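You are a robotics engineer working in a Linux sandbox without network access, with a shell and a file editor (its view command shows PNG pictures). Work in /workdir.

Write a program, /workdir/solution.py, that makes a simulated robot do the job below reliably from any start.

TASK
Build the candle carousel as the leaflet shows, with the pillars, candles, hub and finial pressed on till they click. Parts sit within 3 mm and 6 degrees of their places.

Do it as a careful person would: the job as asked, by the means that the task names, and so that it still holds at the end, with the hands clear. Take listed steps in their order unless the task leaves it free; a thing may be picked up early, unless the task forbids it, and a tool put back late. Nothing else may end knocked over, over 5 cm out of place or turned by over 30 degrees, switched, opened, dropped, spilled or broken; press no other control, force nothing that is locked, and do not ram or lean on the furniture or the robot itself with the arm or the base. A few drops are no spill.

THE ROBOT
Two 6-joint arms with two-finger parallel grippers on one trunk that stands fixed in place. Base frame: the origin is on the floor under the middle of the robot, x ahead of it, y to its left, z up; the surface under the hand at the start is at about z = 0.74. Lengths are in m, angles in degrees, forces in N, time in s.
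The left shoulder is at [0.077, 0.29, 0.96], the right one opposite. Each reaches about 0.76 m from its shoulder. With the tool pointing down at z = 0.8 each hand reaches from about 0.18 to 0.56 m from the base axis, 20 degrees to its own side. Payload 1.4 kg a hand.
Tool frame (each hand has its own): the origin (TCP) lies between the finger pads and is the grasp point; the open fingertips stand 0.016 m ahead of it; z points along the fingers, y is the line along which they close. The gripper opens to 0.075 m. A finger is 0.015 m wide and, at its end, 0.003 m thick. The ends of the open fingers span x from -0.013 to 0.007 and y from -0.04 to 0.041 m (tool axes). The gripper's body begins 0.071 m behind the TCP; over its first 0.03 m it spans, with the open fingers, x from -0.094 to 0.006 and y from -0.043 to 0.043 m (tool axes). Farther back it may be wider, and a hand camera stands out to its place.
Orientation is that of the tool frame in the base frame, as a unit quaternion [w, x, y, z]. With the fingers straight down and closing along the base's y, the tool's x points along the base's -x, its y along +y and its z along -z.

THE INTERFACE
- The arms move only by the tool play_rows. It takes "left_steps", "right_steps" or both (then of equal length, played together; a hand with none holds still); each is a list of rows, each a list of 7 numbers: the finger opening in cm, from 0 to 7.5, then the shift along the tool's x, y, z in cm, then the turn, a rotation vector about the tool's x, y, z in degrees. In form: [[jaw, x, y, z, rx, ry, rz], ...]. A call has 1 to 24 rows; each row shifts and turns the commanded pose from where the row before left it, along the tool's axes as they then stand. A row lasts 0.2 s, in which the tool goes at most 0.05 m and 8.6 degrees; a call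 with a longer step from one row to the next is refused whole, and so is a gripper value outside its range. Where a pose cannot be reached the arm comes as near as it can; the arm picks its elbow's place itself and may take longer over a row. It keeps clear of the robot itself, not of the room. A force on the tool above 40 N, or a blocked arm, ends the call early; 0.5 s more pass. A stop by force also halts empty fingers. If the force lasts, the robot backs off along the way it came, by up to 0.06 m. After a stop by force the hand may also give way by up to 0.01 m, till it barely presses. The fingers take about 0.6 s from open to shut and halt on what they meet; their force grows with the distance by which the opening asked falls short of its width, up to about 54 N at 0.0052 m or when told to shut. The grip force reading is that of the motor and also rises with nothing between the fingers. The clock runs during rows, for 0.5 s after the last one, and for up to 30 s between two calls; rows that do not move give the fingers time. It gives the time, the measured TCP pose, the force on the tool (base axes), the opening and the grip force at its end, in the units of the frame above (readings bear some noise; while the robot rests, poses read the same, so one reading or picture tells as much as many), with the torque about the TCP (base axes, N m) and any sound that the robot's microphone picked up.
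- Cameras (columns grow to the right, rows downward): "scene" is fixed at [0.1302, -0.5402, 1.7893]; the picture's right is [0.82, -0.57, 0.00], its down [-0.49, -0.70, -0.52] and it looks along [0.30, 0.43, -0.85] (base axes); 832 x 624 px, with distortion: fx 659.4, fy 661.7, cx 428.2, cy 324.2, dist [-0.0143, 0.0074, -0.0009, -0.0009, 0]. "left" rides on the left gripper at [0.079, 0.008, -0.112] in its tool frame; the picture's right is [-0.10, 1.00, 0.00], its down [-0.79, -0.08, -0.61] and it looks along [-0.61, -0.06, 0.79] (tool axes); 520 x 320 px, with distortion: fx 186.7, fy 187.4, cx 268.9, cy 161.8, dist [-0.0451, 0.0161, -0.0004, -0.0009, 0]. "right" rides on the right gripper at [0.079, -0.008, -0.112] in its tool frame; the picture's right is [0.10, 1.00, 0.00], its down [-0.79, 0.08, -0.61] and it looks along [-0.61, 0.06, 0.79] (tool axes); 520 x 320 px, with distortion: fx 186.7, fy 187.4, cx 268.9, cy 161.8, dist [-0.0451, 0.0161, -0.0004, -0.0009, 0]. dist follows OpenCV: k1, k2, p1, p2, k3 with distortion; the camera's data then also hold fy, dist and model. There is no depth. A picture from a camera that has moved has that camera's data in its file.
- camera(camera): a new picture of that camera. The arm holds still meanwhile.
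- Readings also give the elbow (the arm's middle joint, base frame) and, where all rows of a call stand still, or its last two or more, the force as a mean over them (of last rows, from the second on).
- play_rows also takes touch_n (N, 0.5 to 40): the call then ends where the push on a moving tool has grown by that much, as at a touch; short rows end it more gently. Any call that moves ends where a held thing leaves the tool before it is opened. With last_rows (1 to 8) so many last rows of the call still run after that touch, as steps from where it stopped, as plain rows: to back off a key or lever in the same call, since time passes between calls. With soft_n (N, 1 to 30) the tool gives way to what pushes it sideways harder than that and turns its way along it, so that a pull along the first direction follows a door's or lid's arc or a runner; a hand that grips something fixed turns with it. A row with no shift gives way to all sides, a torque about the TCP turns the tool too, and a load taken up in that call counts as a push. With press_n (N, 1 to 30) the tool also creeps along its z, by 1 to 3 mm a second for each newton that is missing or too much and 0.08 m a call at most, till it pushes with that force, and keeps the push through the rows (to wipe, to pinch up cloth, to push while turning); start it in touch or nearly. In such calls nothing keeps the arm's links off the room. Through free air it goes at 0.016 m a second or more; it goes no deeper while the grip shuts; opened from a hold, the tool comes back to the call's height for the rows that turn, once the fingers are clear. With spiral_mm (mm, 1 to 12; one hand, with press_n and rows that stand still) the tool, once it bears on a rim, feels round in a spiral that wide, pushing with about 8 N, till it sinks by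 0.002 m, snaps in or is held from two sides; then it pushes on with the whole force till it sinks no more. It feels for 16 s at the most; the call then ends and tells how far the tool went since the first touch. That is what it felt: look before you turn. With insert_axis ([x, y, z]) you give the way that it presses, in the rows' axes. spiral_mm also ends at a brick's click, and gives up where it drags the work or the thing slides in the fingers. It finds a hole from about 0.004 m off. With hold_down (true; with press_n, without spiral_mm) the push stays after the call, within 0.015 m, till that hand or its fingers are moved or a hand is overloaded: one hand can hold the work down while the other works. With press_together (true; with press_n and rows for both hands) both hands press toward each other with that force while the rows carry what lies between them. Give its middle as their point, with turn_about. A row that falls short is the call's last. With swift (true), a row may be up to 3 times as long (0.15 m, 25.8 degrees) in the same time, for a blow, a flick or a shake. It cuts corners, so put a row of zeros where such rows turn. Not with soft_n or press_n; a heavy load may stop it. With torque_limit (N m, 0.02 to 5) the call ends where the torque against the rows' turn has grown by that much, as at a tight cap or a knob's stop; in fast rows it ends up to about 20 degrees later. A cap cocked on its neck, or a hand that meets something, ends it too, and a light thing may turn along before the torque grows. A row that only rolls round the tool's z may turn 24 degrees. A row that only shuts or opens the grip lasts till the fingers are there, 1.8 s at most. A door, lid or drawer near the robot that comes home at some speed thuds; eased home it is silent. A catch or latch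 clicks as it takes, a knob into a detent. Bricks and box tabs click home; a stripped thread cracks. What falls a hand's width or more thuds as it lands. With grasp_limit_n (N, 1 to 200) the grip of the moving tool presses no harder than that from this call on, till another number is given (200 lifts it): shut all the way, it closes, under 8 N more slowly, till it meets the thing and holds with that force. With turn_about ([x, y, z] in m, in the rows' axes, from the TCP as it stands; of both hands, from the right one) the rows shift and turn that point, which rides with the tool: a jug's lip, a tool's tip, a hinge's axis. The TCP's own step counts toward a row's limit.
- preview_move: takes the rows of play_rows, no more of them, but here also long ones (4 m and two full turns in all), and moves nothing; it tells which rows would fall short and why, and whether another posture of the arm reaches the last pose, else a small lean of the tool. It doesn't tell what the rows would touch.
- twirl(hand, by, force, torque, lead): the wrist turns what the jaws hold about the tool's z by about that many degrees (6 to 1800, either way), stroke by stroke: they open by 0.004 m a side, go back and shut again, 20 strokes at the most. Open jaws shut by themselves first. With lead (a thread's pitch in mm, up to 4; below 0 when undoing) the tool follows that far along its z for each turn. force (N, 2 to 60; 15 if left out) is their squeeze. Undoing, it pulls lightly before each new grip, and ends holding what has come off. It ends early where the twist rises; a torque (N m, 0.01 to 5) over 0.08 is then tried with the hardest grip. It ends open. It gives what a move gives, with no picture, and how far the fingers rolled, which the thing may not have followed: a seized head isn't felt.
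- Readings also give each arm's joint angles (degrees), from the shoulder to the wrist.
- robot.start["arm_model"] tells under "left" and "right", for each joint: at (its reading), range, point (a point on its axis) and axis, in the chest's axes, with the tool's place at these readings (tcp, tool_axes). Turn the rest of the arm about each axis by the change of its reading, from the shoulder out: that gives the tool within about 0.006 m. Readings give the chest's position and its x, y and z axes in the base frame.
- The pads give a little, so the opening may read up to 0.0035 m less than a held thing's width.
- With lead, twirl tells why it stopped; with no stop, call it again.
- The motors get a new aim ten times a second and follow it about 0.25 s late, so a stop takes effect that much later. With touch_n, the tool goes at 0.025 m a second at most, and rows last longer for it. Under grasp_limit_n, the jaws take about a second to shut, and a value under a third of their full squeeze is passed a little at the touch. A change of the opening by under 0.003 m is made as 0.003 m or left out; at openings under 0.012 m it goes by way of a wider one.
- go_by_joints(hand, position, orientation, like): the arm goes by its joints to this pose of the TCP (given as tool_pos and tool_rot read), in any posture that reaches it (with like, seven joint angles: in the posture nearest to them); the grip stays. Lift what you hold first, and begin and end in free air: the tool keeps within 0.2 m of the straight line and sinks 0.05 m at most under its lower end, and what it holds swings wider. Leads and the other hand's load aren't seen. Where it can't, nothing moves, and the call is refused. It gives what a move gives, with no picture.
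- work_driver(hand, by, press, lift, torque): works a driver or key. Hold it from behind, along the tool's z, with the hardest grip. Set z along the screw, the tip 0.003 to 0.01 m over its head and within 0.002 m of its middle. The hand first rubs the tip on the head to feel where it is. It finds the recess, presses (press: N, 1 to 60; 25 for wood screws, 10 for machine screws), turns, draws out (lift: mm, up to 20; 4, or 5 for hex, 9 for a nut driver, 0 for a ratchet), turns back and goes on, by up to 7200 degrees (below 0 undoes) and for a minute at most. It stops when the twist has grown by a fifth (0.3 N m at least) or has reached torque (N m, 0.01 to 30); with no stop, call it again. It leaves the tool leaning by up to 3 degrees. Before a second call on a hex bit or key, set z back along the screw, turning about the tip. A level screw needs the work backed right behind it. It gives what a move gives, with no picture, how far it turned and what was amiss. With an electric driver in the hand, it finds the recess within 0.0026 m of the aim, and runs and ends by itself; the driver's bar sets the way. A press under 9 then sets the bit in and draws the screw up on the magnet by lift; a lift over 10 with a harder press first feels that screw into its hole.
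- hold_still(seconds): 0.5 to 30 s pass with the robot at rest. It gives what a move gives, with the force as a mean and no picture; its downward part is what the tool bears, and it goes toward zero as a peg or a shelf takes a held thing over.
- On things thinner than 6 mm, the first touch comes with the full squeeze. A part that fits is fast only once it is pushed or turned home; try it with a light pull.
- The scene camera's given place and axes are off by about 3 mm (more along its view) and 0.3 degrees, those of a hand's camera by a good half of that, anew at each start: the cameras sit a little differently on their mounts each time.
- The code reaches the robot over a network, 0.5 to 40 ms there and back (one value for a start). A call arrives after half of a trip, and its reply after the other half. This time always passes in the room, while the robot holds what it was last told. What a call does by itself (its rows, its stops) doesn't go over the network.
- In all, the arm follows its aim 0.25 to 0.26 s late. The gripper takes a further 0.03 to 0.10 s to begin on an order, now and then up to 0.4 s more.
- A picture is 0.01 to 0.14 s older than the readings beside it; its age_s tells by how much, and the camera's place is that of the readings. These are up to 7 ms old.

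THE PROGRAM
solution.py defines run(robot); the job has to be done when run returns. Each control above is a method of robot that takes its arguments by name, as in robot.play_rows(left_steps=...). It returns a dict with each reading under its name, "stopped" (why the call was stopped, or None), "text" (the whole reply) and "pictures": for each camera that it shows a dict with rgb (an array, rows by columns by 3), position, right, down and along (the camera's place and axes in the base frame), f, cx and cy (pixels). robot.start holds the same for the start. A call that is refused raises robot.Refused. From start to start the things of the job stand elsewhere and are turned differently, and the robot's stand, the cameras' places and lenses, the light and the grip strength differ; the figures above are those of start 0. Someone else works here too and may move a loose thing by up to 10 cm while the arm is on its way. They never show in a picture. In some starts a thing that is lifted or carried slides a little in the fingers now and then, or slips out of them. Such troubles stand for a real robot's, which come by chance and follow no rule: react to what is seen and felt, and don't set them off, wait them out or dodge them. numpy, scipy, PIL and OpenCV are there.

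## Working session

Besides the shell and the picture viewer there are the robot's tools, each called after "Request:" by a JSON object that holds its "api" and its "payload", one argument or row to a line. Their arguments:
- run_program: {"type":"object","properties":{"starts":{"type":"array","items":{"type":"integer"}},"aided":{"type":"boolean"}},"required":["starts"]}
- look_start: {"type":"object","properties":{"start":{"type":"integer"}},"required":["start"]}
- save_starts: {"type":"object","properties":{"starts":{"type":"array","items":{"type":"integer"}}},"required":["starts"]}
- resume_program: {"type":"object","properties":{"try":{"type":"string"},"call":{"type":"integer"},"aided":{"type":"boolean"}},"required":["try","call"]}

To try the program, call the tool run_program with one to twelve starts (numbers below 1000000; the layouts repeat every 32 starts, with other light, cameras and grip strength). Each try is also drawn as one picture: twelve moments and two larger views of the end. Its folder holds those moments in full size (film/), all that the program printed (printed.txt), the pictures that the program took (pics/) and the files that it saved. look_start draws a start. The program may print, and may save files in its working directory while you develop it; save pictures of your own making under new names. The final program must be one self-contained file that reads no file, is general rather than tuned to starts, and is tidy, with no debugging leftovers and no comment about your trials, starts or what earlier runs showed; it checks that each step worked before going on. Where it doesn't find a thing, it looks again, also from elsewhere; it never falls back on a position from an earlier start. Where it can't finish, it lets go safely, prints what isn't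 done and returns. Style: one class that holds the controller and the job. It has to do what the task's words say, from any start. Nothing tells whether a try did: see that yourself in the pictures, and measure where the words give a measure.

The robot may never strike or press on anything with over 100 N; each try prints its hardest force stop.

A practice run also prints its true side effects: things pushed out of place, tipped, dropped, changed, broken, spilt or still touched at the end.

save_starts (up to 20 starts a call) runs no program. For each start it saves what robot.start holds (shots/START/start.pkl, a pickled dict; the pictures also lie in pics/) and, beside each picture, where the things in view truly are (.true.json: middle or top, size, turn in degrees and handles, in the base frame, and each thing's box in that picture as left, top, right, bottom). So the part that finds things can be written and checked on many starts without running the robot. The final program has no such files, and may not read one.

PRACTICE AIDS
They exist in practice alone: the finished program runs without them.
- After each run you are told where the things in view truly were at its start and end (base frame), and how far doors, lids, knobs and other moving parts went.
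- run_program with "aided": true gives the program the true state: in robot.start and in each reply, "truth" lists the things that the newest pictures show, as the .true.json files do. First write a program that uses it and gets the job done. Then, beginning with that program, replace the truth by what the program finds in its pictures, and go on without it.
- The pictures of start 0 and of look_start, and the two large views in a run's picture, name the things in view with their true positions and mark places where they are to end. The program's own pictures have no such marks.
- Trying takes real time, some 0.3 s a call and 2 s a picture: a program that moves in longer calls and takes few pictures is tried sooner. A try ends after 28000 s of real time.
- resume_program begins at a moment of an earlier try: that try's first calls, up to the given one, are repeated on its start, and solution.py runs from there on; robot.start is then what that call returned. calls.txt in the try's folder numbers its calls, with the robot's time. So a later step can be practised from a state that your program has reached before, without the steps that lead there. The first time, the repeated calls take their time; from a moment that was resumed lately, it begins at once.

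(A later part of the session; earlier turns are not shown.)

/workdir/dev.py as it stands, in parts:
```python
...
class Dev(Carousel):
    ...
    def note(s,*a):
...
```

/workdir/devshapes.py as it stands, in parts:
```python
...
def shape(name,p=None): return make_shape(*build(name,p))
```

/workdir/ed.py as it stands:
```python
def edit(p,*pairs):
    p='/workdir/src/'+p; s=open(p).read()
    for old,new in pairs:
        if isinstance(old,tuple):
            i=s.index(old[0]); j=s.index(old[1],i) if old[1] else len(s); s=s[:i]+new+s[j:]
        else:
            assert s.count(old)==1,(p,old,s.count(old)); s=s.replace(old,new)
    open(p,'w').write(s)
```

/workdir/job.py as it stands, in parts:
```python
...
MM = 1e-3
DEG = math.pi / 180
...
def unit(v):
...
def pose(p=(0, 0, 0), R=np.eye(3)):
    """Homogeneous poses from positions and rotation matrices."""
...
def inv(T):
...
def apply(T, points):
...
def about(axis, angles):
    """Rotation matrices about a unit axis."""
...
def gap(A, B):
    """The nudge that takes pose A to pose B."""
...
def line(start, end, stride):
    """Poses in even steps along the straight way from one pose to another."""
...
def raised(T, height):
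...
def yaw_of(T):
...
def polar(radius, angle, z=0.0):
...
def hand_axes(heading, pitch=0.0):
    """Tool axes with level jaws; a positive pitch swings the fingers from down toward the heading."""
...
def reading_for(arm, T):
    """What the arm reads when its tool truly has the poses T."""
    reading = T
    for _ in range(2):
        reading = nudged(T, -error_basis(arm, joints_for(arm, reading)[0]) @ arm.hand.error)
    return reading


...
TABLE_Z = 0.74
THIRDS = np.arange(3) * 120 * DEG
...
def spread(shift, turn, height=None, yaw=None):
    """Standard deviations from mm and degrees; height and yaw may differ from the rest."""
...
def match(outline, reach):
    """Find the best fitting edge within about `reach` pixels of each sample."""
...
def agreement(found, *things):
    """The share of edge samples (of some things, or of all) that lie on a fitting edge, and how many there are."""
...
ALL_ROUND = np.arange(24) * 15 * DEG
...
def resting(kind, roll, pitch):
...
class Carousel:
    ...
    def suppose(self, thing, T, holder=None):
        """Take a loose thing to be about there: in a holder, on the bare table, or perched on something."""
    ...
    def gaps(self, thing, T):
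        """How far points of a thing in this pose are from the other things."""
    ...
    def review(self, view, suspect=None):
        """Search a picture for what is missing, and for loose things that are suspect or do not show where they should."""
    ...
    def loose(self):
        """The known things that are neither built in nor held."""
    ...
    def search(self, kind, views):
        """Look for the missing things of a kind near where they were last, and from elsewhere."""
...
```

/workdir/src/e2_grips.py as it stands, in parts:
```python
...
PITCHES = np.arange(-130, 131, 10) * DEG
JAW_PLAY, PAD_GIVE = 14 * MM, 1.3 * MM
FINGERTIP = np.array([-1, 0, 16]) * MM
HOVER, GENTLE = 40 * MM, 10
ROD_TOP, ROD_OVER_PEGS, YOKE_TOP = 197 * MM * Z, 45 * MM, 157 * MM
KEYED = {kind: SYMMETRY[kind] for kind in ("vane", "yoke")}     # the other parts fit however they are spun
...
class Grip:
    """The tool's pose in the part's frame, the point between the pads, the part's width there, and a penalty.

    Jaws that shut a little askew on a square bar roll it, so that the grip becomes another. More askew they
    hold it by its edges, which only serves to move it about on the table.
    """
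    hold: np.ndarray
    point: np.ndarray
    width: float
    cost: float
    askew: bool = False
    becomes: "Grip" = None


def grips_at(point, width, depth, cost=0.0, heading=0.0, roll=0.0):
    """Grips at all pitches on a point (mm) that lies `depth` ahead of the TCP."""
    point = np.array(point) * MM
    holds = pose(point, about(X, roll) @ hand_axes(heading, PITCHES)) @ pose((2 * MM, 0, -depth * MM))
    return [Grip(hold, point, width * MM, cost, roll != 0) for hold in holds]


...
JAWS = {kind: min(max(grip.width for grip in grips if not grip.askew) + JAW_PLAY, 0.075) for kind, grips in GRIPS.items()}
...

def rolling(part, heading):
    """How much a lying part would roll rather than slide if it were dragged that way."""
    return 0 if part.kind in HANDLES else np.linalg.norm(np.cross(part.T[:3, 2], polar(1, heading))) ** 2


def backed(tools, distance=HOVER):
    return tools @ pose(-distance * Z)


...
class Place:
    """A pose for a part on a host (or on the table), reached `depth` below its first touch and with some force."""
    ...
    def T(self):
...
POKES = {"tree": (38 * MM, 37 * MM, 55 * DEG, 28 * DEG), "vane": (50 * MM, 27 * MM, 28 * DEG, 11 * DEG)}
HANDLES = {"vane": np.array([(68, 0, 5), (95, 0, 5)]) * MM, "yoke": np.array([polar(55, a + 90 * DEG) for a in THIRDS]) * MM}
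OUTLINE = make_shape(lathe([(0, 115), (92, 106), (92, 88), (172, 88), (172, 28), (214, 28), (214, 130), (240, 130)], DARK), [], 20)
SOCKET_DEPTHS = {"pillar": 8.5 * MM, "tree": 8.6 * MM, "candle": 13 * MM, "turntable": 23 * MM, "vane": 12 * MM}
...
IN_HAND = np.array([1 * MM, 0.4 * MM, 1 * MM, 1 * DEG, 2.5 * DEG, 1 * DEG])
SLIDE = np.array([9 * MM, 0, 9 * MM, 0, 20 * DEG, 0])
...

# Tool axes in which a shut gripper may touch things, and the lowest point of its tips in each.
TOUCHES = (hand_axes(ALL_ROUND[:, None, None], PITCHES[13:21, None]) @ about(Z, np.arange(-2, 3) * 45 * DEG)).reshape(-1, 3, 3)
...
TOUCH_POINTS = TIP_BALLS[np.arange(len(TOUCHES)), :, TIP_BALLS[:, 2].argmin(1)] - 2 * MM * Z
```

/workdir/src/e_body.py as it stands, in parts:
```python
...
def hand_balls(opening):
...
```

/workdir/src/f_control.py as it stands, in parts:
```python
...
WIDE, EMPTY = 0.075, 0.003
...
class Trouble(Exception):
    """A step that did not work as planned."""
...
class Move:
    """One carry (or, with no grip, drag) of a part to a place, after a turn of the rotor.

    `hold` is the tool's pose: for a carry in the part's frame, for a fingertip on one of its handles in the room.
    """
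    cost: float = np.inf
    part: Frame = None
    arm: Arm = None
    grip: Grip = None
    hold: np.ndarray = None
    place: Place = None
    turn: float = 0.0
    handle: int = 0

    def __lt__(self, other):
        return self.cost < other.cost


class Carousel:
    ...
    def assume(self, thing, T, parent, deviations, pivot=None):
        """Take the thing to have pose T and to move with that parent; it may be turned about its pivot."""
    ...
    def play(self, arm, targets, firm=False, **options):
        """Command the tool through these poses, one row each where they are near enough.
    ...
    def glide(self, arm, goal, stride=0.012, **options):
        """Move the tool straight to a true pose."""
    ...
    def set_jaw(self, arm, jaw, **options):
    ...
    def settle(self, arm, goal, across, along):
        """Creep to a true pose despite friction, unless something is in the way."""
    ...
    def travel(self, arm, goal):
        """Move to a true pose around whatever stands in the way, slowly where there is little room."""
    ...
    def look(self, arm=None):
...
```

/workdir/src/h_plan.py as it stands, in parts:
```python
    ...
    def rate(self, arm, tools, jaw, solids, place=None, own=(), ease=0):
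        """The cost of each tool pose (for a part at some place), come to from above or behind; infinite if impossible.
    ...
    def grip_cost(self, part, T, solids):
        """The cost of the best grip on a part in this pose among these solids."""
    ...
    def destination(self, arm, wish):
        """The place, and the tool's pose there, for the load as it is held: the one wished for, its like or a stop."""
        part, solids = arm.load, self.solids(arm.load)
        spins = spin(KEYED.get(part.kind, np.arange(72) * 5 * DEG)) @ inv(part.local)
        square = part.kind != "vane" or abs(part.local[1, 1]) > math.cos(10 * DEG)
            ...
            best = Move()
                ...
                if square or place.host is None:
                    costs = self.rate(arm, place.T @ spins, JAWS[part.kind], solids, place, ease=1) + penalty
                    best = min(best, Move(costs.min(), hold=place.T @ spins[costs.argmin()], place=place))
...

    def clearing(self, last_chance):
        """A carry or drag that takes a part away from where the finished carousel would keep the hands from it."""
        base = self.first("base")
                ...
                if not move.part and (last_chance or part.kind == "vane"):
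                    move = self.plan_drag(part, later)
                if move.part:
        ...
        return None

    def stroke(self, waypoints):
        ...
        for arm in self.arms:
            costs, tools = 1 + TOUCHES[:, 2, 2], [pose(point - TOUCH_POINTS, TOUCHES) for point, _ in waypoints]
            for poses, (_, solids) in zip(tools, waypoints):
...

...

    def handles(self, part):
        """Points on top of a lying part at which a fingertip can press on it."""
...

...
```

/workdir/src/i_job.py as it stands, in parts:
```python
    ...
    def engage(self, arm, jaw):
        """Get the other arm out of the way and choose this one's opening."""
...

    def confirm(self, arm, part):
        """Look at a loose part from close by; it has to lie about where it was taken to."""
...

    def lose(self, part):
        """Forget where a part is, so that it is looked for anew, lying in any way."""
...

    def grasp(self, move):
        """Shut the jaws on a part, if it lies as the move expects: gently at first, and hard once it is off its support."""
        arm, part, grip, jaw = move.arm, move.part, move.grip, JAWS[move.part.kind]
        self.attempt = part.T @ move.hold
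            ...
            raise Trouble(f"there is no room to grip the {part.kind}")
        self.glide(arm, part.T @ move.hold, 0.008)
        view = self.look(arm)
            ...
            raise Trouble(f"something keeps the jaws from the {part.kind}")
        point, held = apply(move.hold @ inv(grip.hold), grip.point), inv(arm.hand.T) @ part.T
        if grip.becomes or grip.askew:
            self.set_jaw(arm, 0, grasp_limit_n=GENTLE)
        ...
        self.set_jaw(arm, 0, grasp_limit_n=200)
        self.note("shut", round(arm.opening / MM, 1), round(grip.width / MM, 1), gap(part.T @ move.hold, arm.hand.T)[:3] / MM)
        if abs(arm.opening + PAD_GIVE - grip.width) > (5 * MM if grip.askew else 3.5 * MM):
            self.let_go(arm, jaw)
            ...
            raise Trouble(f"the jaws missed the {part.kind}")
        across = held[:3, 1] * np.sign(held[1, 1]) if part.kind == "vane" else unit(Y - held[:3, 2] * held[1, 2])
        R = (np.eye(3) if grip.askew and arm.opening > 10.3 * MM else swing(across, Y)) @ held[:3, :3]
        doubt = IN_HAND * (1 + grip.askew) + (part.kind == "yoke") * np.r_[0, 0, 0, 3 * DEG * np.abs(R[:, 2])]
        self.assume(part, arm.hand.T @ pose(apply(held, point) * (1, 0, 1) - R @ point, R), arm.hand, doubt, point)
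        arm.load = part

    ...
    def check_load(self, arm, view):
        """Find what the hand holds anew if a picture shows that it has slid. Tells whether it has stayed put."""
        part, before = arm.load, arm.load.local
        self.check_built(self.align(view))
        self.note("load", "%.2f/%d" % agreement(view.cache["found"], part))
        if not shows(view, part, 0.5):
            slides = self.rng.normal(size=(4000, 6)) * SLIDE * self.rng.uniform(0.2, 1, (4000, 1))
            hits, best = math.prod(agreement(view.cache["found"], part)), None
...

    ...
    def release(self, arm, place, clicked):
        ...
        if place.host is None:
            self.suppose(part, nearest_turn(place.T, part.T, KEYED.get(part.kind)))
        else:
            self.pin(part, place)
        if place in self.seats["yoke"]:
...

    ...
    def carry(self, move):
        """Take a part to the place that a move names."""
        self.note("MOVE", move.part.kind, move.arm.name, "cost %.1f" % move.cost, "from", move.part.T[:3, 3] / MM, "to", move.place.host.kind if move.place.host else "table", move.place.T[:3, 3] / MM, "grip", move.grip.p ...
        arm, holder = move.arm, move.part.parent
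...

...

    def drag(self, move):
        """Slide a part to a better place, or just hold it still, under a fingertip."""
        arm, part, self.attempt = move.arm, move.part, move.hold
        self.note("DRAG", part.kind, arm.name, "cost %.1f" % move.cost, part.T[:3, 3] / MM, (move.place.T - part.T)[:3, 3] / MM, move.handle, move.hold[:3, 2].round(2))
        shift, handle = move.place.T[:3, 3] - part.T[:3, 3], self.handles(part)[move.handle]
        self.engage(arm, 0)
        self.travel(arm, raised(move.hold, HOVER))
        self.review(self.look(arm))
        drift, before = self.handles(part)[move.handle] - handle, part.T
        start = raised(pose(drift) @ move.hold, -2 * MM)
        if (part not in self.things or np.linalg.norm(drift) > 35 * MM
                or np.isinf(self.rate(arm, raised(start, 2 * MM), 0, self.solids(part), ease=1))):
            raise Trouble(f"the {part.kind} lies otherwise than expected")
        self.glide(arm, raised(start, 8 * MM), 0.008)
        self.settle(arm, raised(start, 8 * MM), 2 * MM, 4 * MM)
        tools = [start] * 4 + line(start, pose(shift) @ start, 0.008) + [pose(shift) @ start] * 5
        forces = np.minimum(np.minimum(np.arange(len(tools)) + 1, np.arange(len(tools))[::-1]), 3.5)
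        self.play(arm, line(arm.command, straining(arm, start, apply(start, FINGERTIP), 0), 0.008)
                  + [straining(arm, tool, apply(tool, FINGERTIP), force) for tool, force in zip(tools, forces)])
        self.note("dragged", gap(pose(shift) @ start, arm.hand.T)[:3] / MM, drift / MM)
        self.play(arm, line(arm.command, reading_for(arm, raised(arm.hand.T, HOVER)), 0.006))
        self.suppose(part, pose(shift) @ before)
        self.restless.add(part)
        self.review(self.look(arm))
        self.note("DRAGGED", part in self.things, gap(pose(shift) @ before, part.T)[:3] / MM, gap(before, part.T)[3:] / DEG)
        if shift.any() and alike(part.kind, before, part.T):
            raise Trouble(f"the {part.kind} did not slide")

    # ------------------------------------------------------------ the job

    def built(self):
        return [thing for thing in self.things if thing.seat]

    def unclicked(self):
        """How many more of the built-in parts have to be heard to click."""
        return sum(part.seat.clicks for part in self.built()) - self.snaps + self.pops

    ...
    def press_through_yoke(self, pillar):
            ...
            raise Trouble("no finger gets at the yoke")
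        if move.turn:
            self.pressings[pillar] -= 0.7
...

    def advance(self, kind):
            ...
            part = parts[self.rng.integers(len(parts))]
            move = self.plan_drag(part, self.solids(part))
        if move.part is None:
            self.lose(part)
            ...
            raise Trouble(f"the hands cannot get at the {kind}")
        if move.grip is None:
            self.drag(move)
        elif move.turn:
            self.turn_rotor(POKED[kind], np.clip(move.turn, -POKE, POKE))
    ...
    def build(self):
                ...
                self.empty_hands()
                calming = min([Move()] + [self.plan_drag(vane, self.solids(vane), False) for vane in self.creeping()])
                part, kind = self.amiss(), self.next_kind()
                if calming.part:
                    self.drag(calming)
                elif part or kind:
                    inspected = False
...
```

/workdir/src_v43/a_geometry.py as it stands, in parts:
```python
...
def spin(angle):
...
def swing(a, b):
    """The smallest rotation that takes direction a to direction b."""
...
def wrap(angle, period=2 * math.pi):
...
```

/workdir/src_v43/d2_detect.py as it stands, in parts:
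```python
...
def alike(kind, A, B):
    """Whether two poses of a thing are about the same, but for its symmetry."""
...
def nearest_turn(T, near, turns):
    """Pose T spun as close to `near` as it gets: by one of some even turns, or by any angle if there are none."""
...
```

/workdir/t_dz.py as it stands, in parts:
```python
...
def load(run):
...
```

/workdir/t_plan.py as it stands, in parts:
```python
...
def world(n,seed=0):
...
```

```bash
cd /workdir && cp sol_dev.py solution.py && cp -r src src_v46 && python3 - <<'E'
from ed import edit
edit('e2_grips.py',
("FINGERTIP = np.array([-1, 0, 16]) * MM\n",""),
(("def rolling(part, heading):","def backed("),""),
(('HANDLES = {',"OUTLINE ="),'''HANDLES = {"vane": [(5, 0, 5), (25, 0, 5), (66, 0, 5)], "yoke": [polar(73, a + 90 * DEG, 5) for a in THIRDS],
           "turntable": [(0, 0, 100), (0, 0, 170)], "pillar": [(0, 0, z) for z in (20, 75, 130)], "hub": [(0, 0, 20)],
           "tree": [(0, 0, z) for z in (14, 30, 45)], "candle": [(0, 0, 15), (0, 0, 55)], "finial": [(0, 0, 6), (0, 0, 21)]}
'''),
(("# Tool axes in which a shut",None),'''
def tips_down(axes):
    """Tool poses with these axes in which the lowest point of the shut fingertips lies at the origin."""
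    axes = axes.reshape(-1, 3, 3)
    tips = axes @ hand_balls(0)[hand_balls(0)[:, 2] > 14 * MM, :3].T
    return pose(2 * MM * Z - tips[np.arange(len(axes)), :, tips[:, 2].argmin(1)], axes)


TOUCHES = tips_down(hand_axes(ALL_ROUND[:, None, None], PITCHES[13:21, None]) @ about(Z, np.arange(-2, 3) * 45 * DEG))
PINCHES = tips_down(hand_axes(ALL_ROUND[:, None], PITCHES[9:21]))
'''))
edit('f_control.py',
('''    `hold` is the tool's pose: for a carry in the part's frame, for a fingertip on one of its handles in the room.''',
 '''    `hold` is the tool's pose: in the part's frame for a carry or drag, in the room for a push with a fingertip.'''),
("    handle: int = 0\n","    jaw: float = 0.0\n"))
edit('h_plan.py',
("[pose(point - TOUCH_POINTS, TOUCHES) for point, _ in waypoints]","[pose(point) @ TOUCHES for point, _ in waypoints]"),
(("    def handles(self, part):",None),'''    def pinches(self, part):
        """The best few ways to set open jaws astride a part that lies on the table."""
        points = apply(part.T, np.array(HANDLES[part.kind]) * MM)
        points[:, 2] = np.maximum(points[:, 2] - 8 * MM, TABLE_Z + 2.5 * MM)
        tools, solids = (pose(points)[:, None] @ PINCHES).reshape(-1, 4, 4), self.solids(part)
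        awry = 3 * (tools[:, :3, 1] @ part.T[:3, 0 if part.kind == "vane" else 2]) ** 2
        moves = []
        for arm in self.arms:
            for jaw in (0.03, 0.05, WIDE):
                costs = self.rate(arm, tools, jaw, solids, own=[(part.shape, part.T)]) + awry + 20 * (WIDE - jaw)
                moves += [Move(costs[k], part, arm, hold=inv(part.T) @ tools[k], jaw=jaw)
                          for k in np.argsort(costs)[:3] if costs[k] < np.inf]
        return sorted(moves)[:8]

    def plan_drag(self, part, bystanders, needed=True):
        """The best way to slide a pinched part to where it can be gripped among the bystanders.

        Failing that it is brought nearer to an arm. Unless a drag is needed, the jaws may just hold it still.
        """
        def remoteness(T):
            return min(abs(np.linalg.norm((apply(T, part.shape.centre) - arm.foot)[:2]) - 0.42) for arm in self.arms)

        def overhang(T):
            points = apply(T, part.shape.edge_points)[:, :2]
            return max(0.03 - (points - self.table[0]).min(), 0.03 - (self.table[1] - points).min(), 0)

        pinches, options = self.pinches(part) if part.parent is None else [], []
        solids, room = self.solids(part), min(self.gaps(part, part.T).min() - 1 * MM, 6 * MM)
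        shifts = [np.zeros(3)] * (not needed) + [polar(length, a) for length in (0.04, 0.08, 0.14) for a in ALL_ROUND[::2]]
        for shift in shifts if pinches else ():
            way = pose(np.outer(np.linspace(0.1, 1, 7), shift)) @ part.T
            if overhang(way[-1]) <= overhang(part.T) and all(self.gaps(part, T).min() > room for T in way):
                cost = min(self.grip_cost(part, way[-1], bystanders), 8) + 10 * remoteness(way[-1])
                if not needed or cost < 8 or remoteness(way[-1]) < remoteness(part.T) - 0.02:
                    cost += 8 * np.linalg.norm(shift) + 50 * (overhang(way[-1]) + max(0.03 - self.gaps(part, way[-1]).min(), 0))
                    options.append((cost, way))
        best = Move()
        for cost, way in sorted(options, key=lambda option: option[0]):
            for move in (move for move in pinches if cost + move.cost < best.cost - 0.5):
                if np.isfinite(self.rate(move.arm, raised(way @ move.hold, 3 * MM), move.jaw, solids, ease=1)).all():
                    best = replace(move, cost=cost + move.cost, place=Place(None, way[-1]))
        return best
'''))
edit('i_job.py',
(("    def drag(self, move):","    # ------------------------------------------------------------ the job"),'''    def drag(self, move):
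        """Pinch a part gently and slide it to a better place, or just hold it still."""
        arm, part, shift = move.arm, move.part, move.place.T[:3, 3] - move.part.T[:3, 3]
        self.note("DRAG", part.kind, arm.name, "cost %.1f" % move.cost, part.T[:3, 3] / MM, shift / MM, move.jaw, move.hold[:3, 3] / MM, move.hold[:3, 1].round(2), (part.T @ move.hold)[:3, 2].round(2))
        self.attempt = part.T @ move.hold
        self.engage(arm, move.jaw)
        for _ in range(3):
            expected = part.T
            self.travel(arm, backed(expected @ move.hold))
            self.review(self.look(arm))
            if part not in self.things or np.linalg.norm(gap(expected @ move.hold, part.T @ move.hold)[:3]) < 12 * MM:
                break
        tool = part.T @ move.hold
        if part not in self.things or np.isinf(self.rate(arm, tool, move.jaw, self.solids(part), ease=1)):
            raise Trouble(f"the {part.kind} lies otherwise than expected")
        self.glide(arm, tool, 0.008)
        self.settle(arm, tool, 3 * MM, 1.5 * MM)
        self.note("astride", gap(tool, arm.hand.T)[:3] / MM, arm.force)
        self.set_jaw(arm, 0, grasp_limit_n=GENTLE)
        caught, start = arm.opening > EMPTY, arm.hand.T
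        self.note("pinched", round(arm.opening / MM, 1))
        if caught and shift.any():
            lifted = raised(reading_for(arm, start), 4 * MM)
            self.play(arm, [lifted] + line(lifted, reading_for(arm, pose(shift + 3 * MM * Z) @ start), 0.008), firm=True)
        self.note("dragged", gap(pose(shift) @ start, arm.hand.T)[:3] / MM, round(arm.opening / MM, 1))
        self.suppose(part, pose(gap(start, arm.hand.T)[:3] * (1, 1, 0)) @ part.T)
        self.set_jaw(arm, move.jaw, grasp_limit_n=200)
        self.glide(arm, raised(arm.hand.T, HOVER))
        self.restless.add(part)
        before = part.T
        self.review(self.look(arm), part)
        self.note("DRAGGED", part in self.things, gap(before, part.T)[:3] / MM, gap(before, part.T)[3:] / DEG)
        if not caught:
            raise Trouble(f"the jaws missed the {part.kind}")

'''))
E
python3 build.py && cat t_plan.py | head -30
```

```text
"""offline planner test: t_plan.py starts"""
from dev import *
from mock import Mock
def world(n,seed=0):
    os.makedirs(f'/tmp/plan{os.getpid()}',exist_ok=True); os.chdir(f'/tmp/plan{os.getpid()}')
    s=Dev(Mock(n)); s.verbose=False; W,s.table=pickle.load(open(f'/workdir/data/w{n}.pkl','rb')); rng=np.random.default_rng(n+100*seed)
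    for k,T in W:
        t=[x for x in s.kit if x.kind==k and x not in s.things][0]
        if k=='vane' and n==13 and T[0,3]>.75: continue
        s.assume(t,T,None,spread(1,1)); s.things.append(t)
    for a in s.arms: a.hand.error[:6]=rng.normal(size=6)*ARM_SPREAD[:6]*.8; a.hand.error[16:19]=rng.normal(size=3)*.004
    return s,rng
def why(s,p,T,rise=None):
    g=GRIPS[p.kind]; tools=(T@spin(KEYED.get(p.kind,ALL_ROUND)))[:,None]@np.array([x.hold for x in g]); o=[]
    n=lambda sol,own=():sum(np.isfinite(s.rate(a,tools,JAWS[p.kind],sol,rise,own)).sum() for a in s.arms)
    base=n([]); o.append('at %s tilt %.0f yaw %.0f axis %.0f free %d own %d trunk %d'%(T[:3,3]/MM,tilt_of(T)/DEG,yaw_of(T)/DEG,math.atan2(T[1,2],T[0,2])/DEG,base,n([],[(p.shape,T)]),n([(TRUNK,pose())])))
    base=n([(TRUNK,pose())],[(p.shape,T)])
    for t in s.things:
        if t is not p:
            k=n([(TRUNK,pose()),(t.shape,t.T)],[(p.shape,T)])
            if k<base*.8: o.append('%s%s %d'%(t.kind,'*'*bool(t.seat),k))
    return ' '.join(o)
def sim(n,seed=0,kinds=SEATS):
    s,rng=world(n,seed); out=[]; t0=time.time()
    for kind in SEATS:
        o=[]
        for _ in range(4*(kind in("turntable","pillar","yoke"))):
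            m=s.clearing(kind=='yoke')
            if not m: break
            out.append("CLEAR-%s%.0f"%(m.part.kind,m.cost)+"d"*(m.grip is None)); s.assume(m.part,m.place.T,m.place.host,FIRM)
```

```bash
cd /workdir && export OMP_NUM_THREADS=1 && cat > t_cov.py <<'E'
from t_plan import *
s,rng=world(0); v=[t for t in s.things if t.kind=='vane' and t.T[2,3]<.76][0]; s.things=[v]; a=s.arms[0]
print(a.foot, v.shape.centre)
for r in (.56,.60,.63,.66,.69,.72,.75,.78):
    o=[]
    for h in range(0,360,20):
        T=pose((0,0,0),about(Z,h*DEG))@resting('vane',-30,8); c=apply(T,v.shape.centre); T[:2,3]+=a.foot[:2]+[r,0]-c[:2]
        s.assume(v,T,None,FIRM); g=s.grip_cost(v,T,s.solids(v)); p=s.pinches(v)
        o.append('%s/%s'%('%.0f'%g if g<99 else '-','%.0f'%p[0].cost if p else '-'))
    print(r,*['%5s'%x for x in o],flush=True)
E
python3 t_cov.py &
cat > t_drag.py <<'E'
from t_plan import *
for n in map(int,sys.argv[1:]):
    s,rng=world(n)
    for p in s.loose():
        if p.kind in('tree','vane','finial','turntable','hub','yoke'):
            if p.kind=='vane' and p.T[2,3]>.76: continue
            g=s.grip_cost(p,p.T,s.solids(p))
            if g>9:
                t=time.time(); m=s.plan_drag(p,s.solids(p)); c=apply(p.T,p.shape.centre)
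                print(n,p.kind,c[:2]/MM,'r %.0f'%(min(np.linalg.norm((c-a.foot)[:2]) for a in s.arms)/MM),'yaw %.0f'%(yaw_of(p.T)/DEG),'->','%.1f'%m.cost,*((m.arm.name,m.jaw,(m.place.T-p.T)[:2,3]/MM,m.hold[:3,3]/MM,m.hold[:3,1].round(2),'then %.1f'%s.grip_cost(p,m.place.T,s.solids(p))) if m.part else (len(s.pinches(p)),)),'%.1fs'%(time.time()-t),flush=True)
E
python3 t_drag.py $(seq 0 31); wait
```

```text
[0.1 0.3 0.9] [0.1 0.  0. ]
0.56   1/0   1/0   1/0   1/0   1/1   1/1   1/1   1/0   1/0   1/0   2/0   2/0   3/1   -/1   -/1   2/0   2/0   1/0
0 vane [699.7 361.9] r 643 yaw -95 -> 10.1 left 0.075 [-121.2   70. ] [  2.  -10.4   3.9] [-0.9  0.4  0.1] then 2.4 0.7s
0.6   1/0   1/0   1/0   1/1   1/2   1/1   1/1   1/1   1/1   1/1   2/1   2/1   6/1   -/2   -/2   3/1   2/0   2/0
0.63   1/0   1/0   1/0   1/1   1/2   1/2   1/2   1/2   1/1   2/1   3/1   4/2   -/2   -/3   -/2   -/1   2/0   2/0
0.66   1/0   1/0   1/1   1/2   2/3   2/3   1/3   1/2   2/2   3/2   4/2   -/3   -/3   -/3   -/3   -/2   3/1   2/0
1 tree [ 375.2 -233.6] r 322 yaw 2 -> 2.8 right 0.075 [80.  0.] [ 0.2  8.  18.8] [-1.  -0.  -0.3] then 0.9 2.1s
0.69   1/1   1/1   1/2   2/3   3/5   3/-   2/-   2/-   -/-   -/-   -/-   -/-   -/-   -/-   -/4   -/3   5/2   3/1
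0.72   2/1   1/2   2/2   3/4   3/-   4/-   -/-   -/-   -/-   -/-   -/-   -/-   -/-   -/-   -/-   -/5   -/2   4/2
0.75   3/-   2/-   3/-   4/-   4/-   -/-   -/-   -/-   -/-   -/-   -/-   -/-   -/-   -/-   -/-   -/-   -/-   -/-
0.78   -/-   4/-   4/-   -/-   -/-   -/-   -/-   -/-   -/-   -/-   -/-   -/-   -/-   -/-   -/-   -/-   -/-   -/-
3 vane [770.9 213.5] r 716 yaw 101 -> inf 0 0.0s
4 vane [683.7  61.1] r 668 yaw -88 -> inf 0 0.1s
5 vane [599.6 360.1] r 543 yaw -86 -> 4.4 left 0.075 [-69.3  40. ] [ 0.2 -4.8 12.1] [0.3 0.8 0.5] then 2.0 0.8s
8 finial [519.7 -77.6] r 511 yaw 71 -> 4.0 right 0.075 [-34.6  20. ] [ 7.6 -2.7 27.5] [ 0.3  0.9 -0.2] then 1.5 2.9s
10 tree [192.9 -98.9] r 241 yaw 54 -> inf 8 1.6s
14 vane [623.4 498.9] r 597 yaw -73 -> inf 8 0.3s
16 vane [781.6 309.5] r 722 yaw 94 -> inf 0 0.0s
18 finial [ 509.9 -226.5] r 456 yaw -77 -> 5.4 right 0.075 [34.6 20. ] [  0.3 -10.7   3.3] [-0.8  0.3 -0.6] then 2.2 2.4s
21 tree [ 181.2 -287. ] r 122 yaw 29 -> inf 0 0.6s
23 vane [582.1  51.6] r 578 yaw -97 -> 6.2 left 0.05 [ -70.  -121.2] [-2.4 -6.5  7.2] [-0.4  0.8  0.4] then 2.3 1.0s
24 yoke [ 790.9 -344.4] r 732 yaw -39 -> 6.8 right 0.075 [-140.    0.] [-68.1 -42.8  16.7] [-0.6  0.8 -0. ] then 2.1 1.6s
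25 vane [648.7 218.2] r 594 yaw -80 -> 11.9 left 0.075 [-34.6  20. ] [ 3.6 -3.  14. ] [ 0.3 -0.8 -0.4] then inf 0.4s
```

```bash
cd /workdir && export OMP_NUM_THREADS=1 && python3 - <<'E'
from ed import edit
edit('e2_grips.py',
(("\ndef tips_down(axes):",None),'''# Tool poses in which the shut fingertips' lowest point, or a point just within the pads' lower rim, lies at the origin.
AXES = (hand_axes(ALL_ROUND[:, None, None], PITCHES[9:22, None]) @ about(Z, np.arange(-3, 4) * 30 * DEG)).reshape(-1, 3, 3)
TIP_BALLS = AXES @ hand_balls(0)[hand_balls(0)[:, 2] > 14 * MM, :3].T
TOUCHES = pose(2 * MM * Z - TIP_BALLS[np.arange(len(AXES)), :, TIP_BALLS[:, 2].argmin(1)], AXES)
UPWARD = unit(AXES[:, 2] * (1, 0, 1))
PINCHES = np.array([pose(np.zeros(3), AXES) @ pose(((1.3, 0, -16) + UPWARD * (5 - depth, 0, -depth)) * MM) for depth in (7, 3.5)])
'''))
edit('h_plan.py',
(("        points = apply(part.T, np.array(HANDLES","    def plan_drag("),'''        solids, moves = self.solids(part), []
        tools = pose(apply(part.T, np.array(HANDLES[part.kind]) * MM))[:, None, None] @ PINCHES
        awry = 3 * (AXES[..., 1] @ part.T[:3, 0 if part.kind == "vane" else 2]) ** 2 + AXES[:, 2, 1] ** 2 + [[0], [1]]
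        for arm in self.arms:
            for jaw in (WIDE, 0.045, 0.026):
                if len(moves) < 6:
                    costs = self.rate(arm, tools, jaw, solids, own=[(part.shape, part.T)]) + awry + 20 * (WIDE - jaw)
                    moves += [Move(costs.flat[k], part, arm, hold=inv(part.T) @ tools.reshape(-1, 4, 4)[k], jaw=jaw)
                              for k in np.argsort(costs, None)[:5] if costs.flat[k] < np.inf]
        return sorted(moves)

'''),
("                if len(moves) < 6:\n                    costs = self.rate(arm, tools, jaw, solids, own=[(part.shape, part.T)]) + awry + 20 * (WIDE - jaw)\n                    moves += [Move(costs.flat[k], part, arm, hold=inv(part.T) @ tools.reshape(-1, 4, 4)[k], jaw=jaw)\n                              for k in np.argsort(costs, None)[:5] if costs.flat[k] < np.inf]\n",
"                costs = self.rate(arm, tools, jaw, solids, own=[(part.shape, part.T)]) + awry + 20 * (WIDE - jaw)\n                moves += [Move(costs.flat[k], part, arm, hold=inv(part.T) @ tools.reshape(-1, 4, 4)[k], jaw=jaw)\n                          for k in np.argsort(costs, None)[:5] if costs.flat[k] < np.inf]\n"),
("costs, tools = 1 + TOUCHES[:, 2, 2], [","costs, tools = 1 + AXES[:, 2, 2], ["))
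E
python3 build.py; sed -i 's/for r in (.56,.60,.63,.66,.69,.72,.75,.78)/for r in (.63,.66,.69,.72,.75,.78)/' t_cov.py; python3 t_cov.py > /tmp/cov.txt & python3 t_drag.py 0 3 4 5 8 10 14 16 21 23 24 25; wait; cat /tmp/cov.txt
```

```text
0 vane [699.7 361.9] r 643 yaw -95 -> 9.1 left 0.045 [-121.2   70. ] [  9.  -11.4  10.4] [-0.5 -0.5 -0.7] then 2.4 1.1s
3 vane [770.9 213.5] r 716 yaw 101 -> 10.2 left 0.026 [-69.3  40. ] [11.7  3.6 16. ] [-0.  -0.9  0.3] then 1.6 1.3s
4 vane [683.7  61.1] r 668 yaw -88 -> 12.9 left 0.075 [-20.   34.6] [58.3 -7.9  8. ] [-0.3  0.6  0.8] then inf 0.9s
5 vane [599.6 360.1] r 543 yaw -86 -> 4.3 left 0.075 [-69.3  40. ] [10.5 -6.1 11.1] [-0.3 -0.8 -0.5] then 2.0 1.6s
8 finial [519.7 -77.6] r 511 yaw 71 -> 4.3 right 0.075 [-34.6  20. ] [10.4 -1.3 28.7] [ 0.3  0.9 -0.2] then 1.5 3.8s
10 tree [192.9 -98.9] r 241 yaw 54 -> inf 20 14.7s
14 vane [623.4 498.9] r 597 yaw -73 -> inf 15 1.4s
16 vane [781.6 309.5] r 722 yaw 94 -> 10.3 left 0.026 [-69.3 -40. ] [ 5.1  6.7 16.6] [ 0.4 -0.8  0.5] then 1.7 1.4s
21 tree [ 181.2 -287. ] r 122 yaw 29 -> inf 14 9.2s
23 vane [582.1  51.6] r 578 yaw -97 -> 6.1 left 0.075 [ -70.  -121.2] [15.9 -5.4  7.8] [-0.4  0.8  0.4] then 2.3 2.3s
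24 yoke [ 790.9 -344.4] r 732 yaw -39 -> 8.6 right 0.075 [-140.    0.] [-70.1 -42.1  15. ] [-0.6  0.8 -0. ] then 2.1 1.7s
25 vane [648.7 218.2] r 594 yaw -80 -> 11.9 left 0.075 [-34.6  20. ] [ 1.3 -5.1 12. ] [ 0.3 -0.8 -0.4] then inf 1.2s
[0.1 0.3 0.9] [0.1 0.  0. ]
0.63   1/0   1/0   1/0   1/1   1/2   1/2   1/2   1/2   1/1   2/1   3/1   4/2   -/2   -/3   -/2   -/1   2/0   2/0
0.66   1/0   1/0   1/1   1/2   2/3   2/3   1/3   1/3   2/2   3/2   4/2   -/3   -/3   -/3   -/3   -/2   3/1   2/0
0.69   1/0   1/1   1/2   2/3   3/4   3/4   2/4   2/4   -/4   -/4   -/4   -/4   -/5   -/5   -/4   -/3   5/2   3/1
0.72   2/1   1/1   2/2   3/3   3/5   4/5   -/5   -/-   -/-   -/-   -/-   -/-   -/-   -/6   -/5   -/4   -/2   4/1
0.75   3/4   2/5   3/5   4/5   4/6   -/-   -/-   -/-   -/-   -/-   -/-   -/-   -/-   -/-   -/6   -/5   -/6   -/5
0.78   -/5   4/5   4/6   -/-   -/-   -/-   -/-   -/-   -/-   -/-   -/-   -/-   -/-   -/-   -/-   -/-   -/-   -/6
```

```bash
cd /workdir && export OMP_NUM_THREADS=1 && python3 topview.py 4 14 25 10 21 3 && ls -la v | tail -5
```

```text
-rw-r--r--  1 agent agent  983500 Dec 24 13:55 fit_tree.png
-rw-r--r--  1 agent agent  999080 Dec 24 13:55 fit_turntable.png
-rw-r--r--  1 agent agent  967631 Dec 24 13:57 fit_yoke.png
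-rw-r--r--  1 agent agent  105769 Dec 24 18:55 m.png
-rw-r--r--  1 agent agent  271229 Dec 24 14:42 m2.png
```

View /workdir/v/m.png

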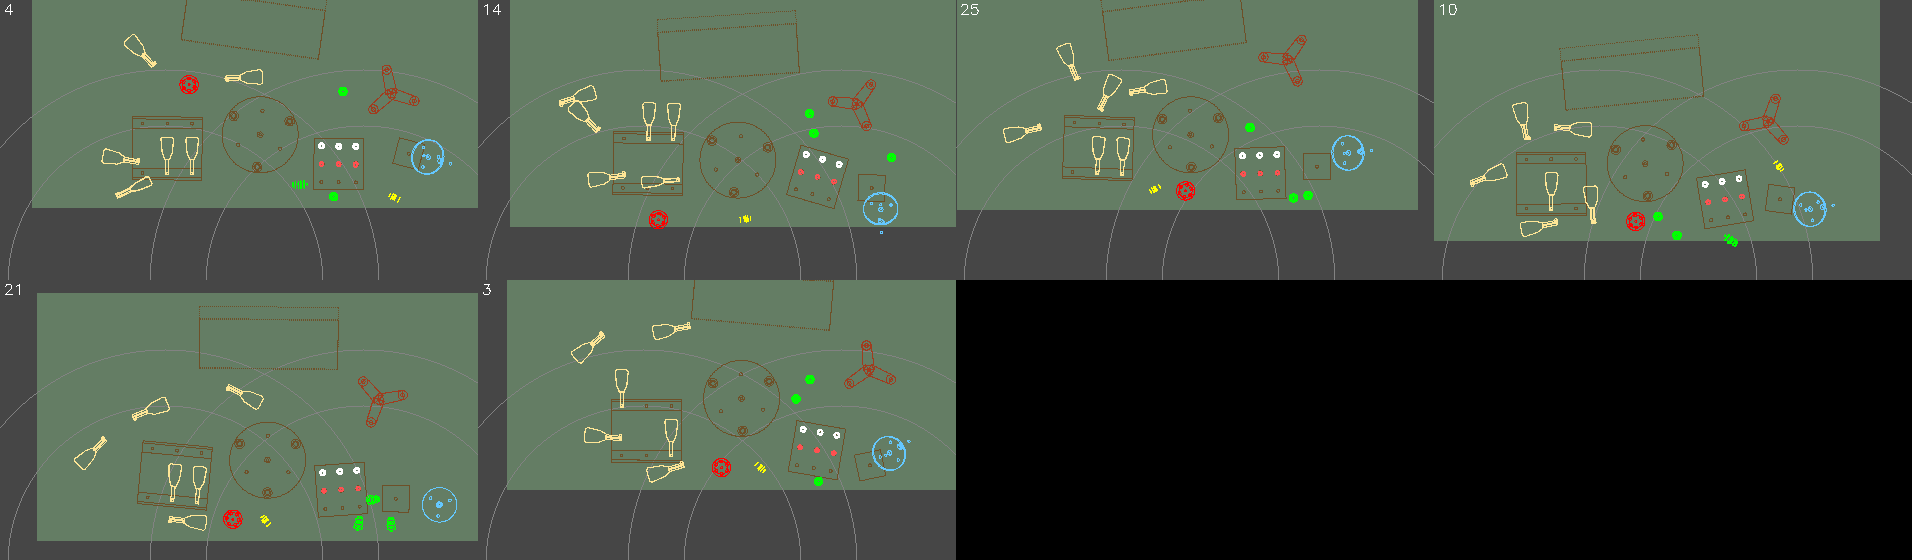

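```bash
cd /workdir && cat > t_walk3.py <<'E'
import glob,re,sys,numpy as np
for d in sorted(glob.glob('runs/04[1345]_start*')):
    tracks=[]
    for l in open(d+'/log.txt'):
        m=re.match(r'\[(\d+)\]\s+SIGHT vane ([\d.]+) (new|was [\d.]+) \[(.*?)\] (\w+)',l)
        if re.search(r'MOVE vane|DRAG',l): break
        if m and m[5]=='False':
            t=int(m[1]); p=np.array(m[4].split(),float)[:2]
            c=[k for k in tracks if np.linalg.norm(k[-1][1]-p)<5*(t-k[-1][0])+25 and (m[3]!='new' or t>0) and np.linalg.norm(k[0][1]-p)<270 and t>k[-1][0]]
            if c: min(c,key=lambda k:np.linalg.norm(k[-1][1]-p)).append((t,p))
            else: tracks.append([(t,p)])
    print(d[5:],'| '.join('%d..%d n%d (%d,%d)->(%d,%d)'%(k[0][0],k[-1][0],len(k),*k[0][1],*k[-1][1]) for k in tracks if len(k)>2))
E
python3 t_walk3.py
```

```text
041_start1 0..86 n5 (617,558)->(408,704)| 0..145 n4 (347,612)->(415,556)
041_start2 
041_start3 0..116 n8 (687,195)->(768,422)
041_start4 
041_start5 0..61 n3 (587,407)->(587,407)| 0..46 n5 (494,171)->(647,54)
041_start6 0..57 n7 (516,282)->(686,144)
043_start11 0..50 n7 (523,160)->(696,49)| 0..121 n3 (417,210)->(417,210)| 0..64 n4 (336,505)->(184,570)| 0..242 n3 (178,289)->(178,289)
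043_start12 0..64 n3 (609,388)->(538,307)| 0..22 n3 (541,306)->(524,302)
043_start13 
043_start14 
043_start15 0..60 n5 (638,404)->(474,338)
043_start16 0..567 n17 (786,257)->(906,416)| 0..510 n8 (592,423)->(769,258)
043_start7 
043_start9 0..406 n10 (717,257)->(834,398)| 0..586 n24 (611,448)->(755,347)Traceback (most recent call last):
  File "/workdir/t_walk3.py", line 4, in <module>
    for l in open(d+'/log.txt'):
             ~~~~^^^^^^^^^^^^^^
FileNotFoundError: [Errno 2] No such file or directory: 'runs/044_start0/log.txt'
```

```bash
cd /workdir && export OMP_NUM_THREADS=1 && sed -n 128,136p src/d2_detect.py && sed -n 185,190p src/d2_detect.py && python3 - <<'E'
from ed import edit
edit('f_control.py',
(('    """One carry (or, with no grip','    cost: float = np.inf'),'''    """One carry of a part to a place, after a turn of the rotor, or a touch with a fingertip.

    `hold` is the tool's pose: for a carry in the part's frame, for a touch in the room.
    """
'''),
("    jaw: float = 0.0\n",""))
edit('e2_grips.py',
(('    """The tool\'s pose in the part\'s frame, the point','def grips_at('),'''    """The tool's pose in the part's frame, the point between the pads, the part's width there, and a penalty.

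    Jaws that shut a little askew on a part turn it, so that the grip becomes another. More askew they hold a
    bar by its edges, which only serves to move it about on the table. A pinch has an opening but no known width.
    """
    hold: np.ndarray
    point: np.ndarray
    width: float
    cost: float
    askew: bool = False
    becomes: "Grip" = None
    opening: float = None


'''),
("def backed(",'''def long_axis(kind, T):
    return T[:3, 0 if kind == "vane" else 2]


def pinch(part, tool, point, opening):
    """The grip of a tool astride a point of a part. Shutting, the jaws turn a lying part square to themselves."""
    across, hold = np.cross(Z, long_axis(part.kind, part.T)), inv(part.T) @ tool
    turn = wrap(math.atan2(tool[1, 1], tool[0, 1]) - math.atan2(across[1], across[0]), math.pi) * (across @ across > 0.5)
    turned = pose(apply(part.T, point)) @ spin(turn) @ pose(R=part.T[:3, :3]) @ pose(-point)
    return Grip(hold, point, None, 0, True, Grip(inv(turned) @ tool, point, None, 0), opening)


def backed('''))
edit('h_plan.py',
(("    def pinches(self, part):",None),'''    def pinches(self, part):
        """The best few ways to set open jaws astride a part that lies on the table."""
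        solids, points, moves = self.solids(part), np.array(HANDLES[part.kind]) * MM, []
        tools = pose(apply(part.T, points))[:, None, None] @ PINCHES
        awry = 3 * (AXES[..., 1] @ long_axis(part.kind, part.T)) ** 2 + AXES[:, 2, 1] ** 2 + [[0], [1]]
        for arm, jaw in itertools.product(self.arms, (WIDE, 0.045, 0.026)):
            costs = self.rate(arm, tools, jaw, solids, own=[(part.shape, part.T)]) + awry + 20 * (WIDE - jaw)
            for index in zip(*np.unravel_index(np.argsort(costs, None)[:5], costs.shape)):
                grip = pinch(part, tools[index], points[index[0]], jaw)
                moves.append(Move(costs[index], part, arm, grip, grip.hold))
        return [move for move in moves if move.cost < np.inf]

    def plan_pinch(self, part, bystanders):
        """The best way to take a part, however the jaws get it, to where it can be gripped among the bystanders."""
        moves, best = self.pinches(part) if part.parent is None else [], Move()
        stops = [stop for stop in self.stops(part, 60) if stop[0].host is None] if moves else []
        onward = np.array([penalty + self.grip_cost(part, place.T, bystanders) for place, penalty in stops])
        for move in moves if stops else ():
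            poses = np.array([place.T for place, _ in stops])[:, None] @ spin(KEYED.get(part.kind, ALL_ROUND))
            costs = onward + self.rate(move.arm, poses @ move.grip.becomes.hold, JAWS[part.kind], self.solids(part), ease=1).min(1)
            best = min(best, replace(move, cost=move.cost + costs.min(), place=stops[costs.argmin()][0]))
        return best
'''),
('"""A carry or drag that takes a part','"""A move that takes a part'),
("move = self.plan_drag(part, later)","move = self.plan_pinch(part, later)"),
("costs = self.rate(arm, place.T @ spins, JAWS[part.kind], solids, place, ease=1) + penalty","costs = self.rate(arm, place.T @ spins, arm.opening + JAW_PLAY, solids, place, ease=1) + penalty"),
)
edit('i_job.py',
(("    def confirm(self, arm, part):","    def lose(self, part):"),'''    def close_in(self, move, jaw):
        """Bring the open jaws close to a part and look at it, following it if it has moved."""
        arm, part = move.arm, move.part
        self.engage(arm, jaw)
        for _ in range(3):
            expected = part.T
            self.travel(arm, backed(expected @ move.hold))
            view = self.look(arm)
            self.review(view, part if part.kind in self.fallen else None)
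            self.note("confirm", part.kind, "%.2f/%d" % agreement(view.cache["found"], part), part in self.things, gap(expected, part.T)[:3] / MM, gap(expected, part.T)[3:] / DEG)
            if part not in self.things or np.isinf(self.rate(arm, part.T @ move.hold, jaw, self.solids(part), ease=1)):
                break
            if alike(part.kind, expected, part.T):
                return
        raise Trouble(f"the {part.kind} lies otherwise than expected")

'''),
(("        arm, part, grip, jaw = move.arm","        self.glide(arm, part.T @ move.hold, 0.008)"),'''        arm, part, grip, jaw = move.arm, move.part, move.grip, move.grip.opening or JAWS[move.part.kind]
        self.attempt = part.T @ move.hold
        self.close_in(move, jaw)
'''),
("        point, held = apply(move.hold @ inv(grip.hold), grip.point), inv(arm.hand.T) @ part.T\n",
 "        point = apply(move.hold @ inv(grip.hold), grip.point)\n        held = inv(arm.hand.T) @ part.T @ grip.hold @ inv((grip.becomes or grip).hold)\n"),
("round(grip.width / MM, 1), gap(","round((grip.width or 0) / MM, 1), gap("),
("        if abs(arm.opening + PAD_GIVE - grip.width) > (5 * MM if grip.askew else 3.5 * MM):",
 "        if arm.opening < EMPTY or grip.width and abs(arm.opening + PAD_GIVE - grip.width) > (3.5 + 1.5 * grip.askew) * MM:"),
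(("        across = held[:3, 1] * np.sign","        self.assume(part, arm.hand.T @ pose(apply(held"),'''        axis = long_axis(part.kind, held)
        R = swing(unit(Y - axis * axis[1]), Y) @ held[:3, :3]
        if part.kind == "vane" and arm.opening < SQUARE:
            face = R[:, np.abs(R[1]).argmax()]
            R = swing(face * np.sign(face[1]), Y) @ R
        doubt = IN_HAND * (1 + grip.askew) + (part.kind == "yoke") * np.r_[0, 0, 0, 3 * DEG * np.abs(R[:, 2])]
        doubt += spread(1, 6) * (grip.width is None)
'''),
("        part, before = arm.load, arm.load.local\n","        part, before, doubt = arm.load, arm.load.local, self.doubt(arm.load)\n"),
("self.rng.normal(size=(4000, 6)) * SLIDE * self","self.rng.normal(size=(4000, 6)) * np.maximum(SLIDE, 2 * doubt) * self"),
(("    def drag(self, move):","    # ------------------------------------------------------------ the job"),""),
("            move = self.plan_drag(part, self.solids(part))\n","            move = self.plan_pinch(part, self.solids(part))\n"),
("        if move.grip is None:\n            self.drag(move)\n        elif move.turn:","        if move.turn:"),
("self.plan_drag(vane, self.solids(vane), False) for","self.plan_pinch(vane, self.solids(vane)) for"),
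("                    self.drag(calming)\n","                    self.carry(calming)\n"),
('"askew" * bool(move.grip.becomes))','"askew" * move.grip.askew, "turns" * bool(move.grip.becomes), move.grip.opening or "", move.grip.hold[:3, 1].round(2))'),
("            self.suppose(part, nearest_turn(place.T, part.T, KEYED.get(part.kind)))\n","            self.suppose(part, nearest_turn(place.T, part.T, KEYED.get(part.kind)))\n            self.restless.add(part)\n"),
)
edit('e2_grips.py',("JAW_PLAY, PAD_GIVE = 14 * MM, 1.3 * MM\n","JAW_PLAY, PAD_GIVE = 14 * MM, 1.3 * MM\nSQUARE = 10.3 * MM     # the widest reading of jaws that hold a vane's bar by its faces\n"))
E
head -8 src/a_geometry.py; grep -n "def spread" -A6 src/*.py
```

```text
def alike(kind, A, B):
    """Whether two poses of a thing are about the same, but for its symmetry."""
    probes = SHAPES[kind].edge_points[::len(SHAPES[kind].edge_points) // 8].T
    apart = (A @ spin(SYMMETRY.get(kind, ALL_ROUND)) - B)[:, :3] @ np.vstack([probes, np.ones(probes.shape[1])])
    return np.linalg.norm(apart, axis=1).max(1).min() < 6 * MM + 0.1 * SHAPES[kind].radius


def nearest_turn(T, near, turns):
    """Pose T spun as close to `near` as it gets: by one of some even turns, or by any angle if there are none."""
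    turn = yaw_of(inv(T) @ near)
    return T @ spin(turn if turns is None else turn - wrap(turn, 2 * math.pi / len(turns)))
import functools
import math
from dataclasses import dataclass, field, replace

import cv2
import numpy as np
from scipy.spatial import ConvexHull
from scipy.spatial.transform import Rotation
src/c_camera.py:30:def spread(shift, turn, height=None, yaw=None):
src/c_camera.py-31-    """Standard deviations from mm and degrees; height and yaw may differ from the rest."""
src/c_camera.py-32-    return np.array([shift * MM, shift * MM, (shift if height is None else height) * MM,
src/c_camera.py-33-                     turn * DEG, turn * DEG, (turn if yaw is None else yaw) * DEG])
src/c_camera.py-34-
src/c_camera.py-35-
src/c_camera.py-36-def lineage(frame):
```

```bash
cd /workdir && export OMP_NUM_THREADS=1 && python3 - <<'E'
from ed import edit
edit('a_geometry.py',("import functools\n","import functools\nimport itertools\n"))
edit('i_job.py',
("        for _ in range(3):\n            expected = part.T\n            self.travel(arm, backed(expected @ move.hold))","        for _ in range(2):\n            expected = part.T\n            self.travel(arm, backed(expected @ move.hold))"),
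('''                break
            if alike(part.kind, expected, part.T):
                return
        raise Trouble(f"the {part.kind} lies otherwise than expected")
''','''                raise Trouble(f"the {part.kind} lies otherwise than expected")
            if alike(part.kind, expected, part.T):
                break
'''))
E
python3 build.py; sed -i 's/m=s.plan_drag(p,s.solids(p))/m=s.plan_pinch(p,s.solids(p))/; s/m.arm.name,m.jaw,/m.arm.name,m.grip.opening,/' t_drag.py; python3 t_drag.py 0 3 4 5 8 10 14 > /tmp/a.txt &  python3 t_drag.py 16 21 23 24 25; wait; cat /tmp/a.txt; cat sol_dev.py
```

```text
16 vane [781.6 309.5] r 722 yaw 94 -> 12.2 left 0.026 [-437.8  262.8] [ 0.7  4.1 16.1] [-0.   0.9 -0.3] then 0.9 3.6s
21 tree [ 181.2 -287. ] r 122 yaw 29 -> 9.5 right 0.075 [ 254.4 -153.8] [-11.3  -0.9  50.5] [-0.2  1.  -0.2] then 1.0 9.2s
23 vane [582.1  51.6] r 578 yaw -97 -> 6.1 left 0.075 [-92.4 428.5] [-4.1 -5.4  7.8] [-0.4  0.8  0.4] then 0.8 5.7s
24 yoke [ 790.9 -344.4] r 732 yaw -39 -> 12.4 right 0.075 [-199.1    7.2] [-68.4 -43.6  15. ] [-0.8  0.6 -0. ] then 1.9 4.3s
25 vane [648.7 218.2] r 594 yaw -80 -> 6.7 left 0.075 [-235.   247.8] [-4.1 -5.3  8. ] [-0.3  0.8  0.4] then 0.9 4.8s
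0 vane [699.7 361.9] r 643 yaw -95 -> 10.2 left 0.026 [-429.  -205.5] [ 24.2 -10.7  11.9] [0.2 0.5 0.8] then 0.9 4.0s
3 vane [770.9 213.5] r 716 yaw 101 -> 12.0 left 0.026 [-346.4  379.2] [11.7  3.6 16. ] [-0.  -0.9  0.3] then 0.9 3.1s
4 vane [683.7  61.1] r 668 yaw -88 -> 9.1 left 0.045 [-332.2  408.2] [17.3 -7.9  8. ] [-0.3  0.6  0.8] then 0.9 4.4s
5 vane [599.6 360.1] r 543 yaw -86 -> 6.2 left 0.075 [-213.8  130.3] [12.4 -6.3 10.2] [-0.3 -0.8 -0.5] then 0.9 5.2s
8 finial [519.7 -77.6] r 511 yaw 71 -> 8.4 right 0.075 [-240.1  300.6] [10.4 -1.3 28.7] [ 0.3  0.9 -0.2] then 1.1 11.0s
10 tree [192.9 -98.9] r 241 yaw 54 -> 9.1 right 0.075 [ 197.4 -322.4] [-8.8 -0.4 11.6] [ 0.2 -0.8 -0.6] then 1.0 11.8s
14 vane [623.4 498.9] r 597 yaw -73 -> 7.2 left 0.075 [-201.9   -6.1] [11.6 -7.8  9. ] [-0.5 -0.7 -0.5] then 0.9 4.3s
import sys; sys.path.insert(0,'/workdir')
import os
os.environ['OMP_NUM_THREADS']=os.environ['OPENBLAS_NUM_THREADS']='1'
from dev import *
import traceback
RESUME=None
def run(robot):
    if RESUME: s=Dev.restore(robot,'/workdir/runs/'+RESUME); s.survey=lambda:None
    else: s=Dev(robot)
    s.verbose=False; import job; job.print=lambda *a: None if a[0]=='Setback:' else print(*a)
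    try: s.run()
    except Halt as h: print('HALT',h)
    except Exception: s.p(traceback.format_exc()); print(traceback.format_exc()[-300:])
    print('real %.0fs robot %.0fs clicks %d'%(time.time()-s.t0,s.t,s.snaps-s.pops))
```

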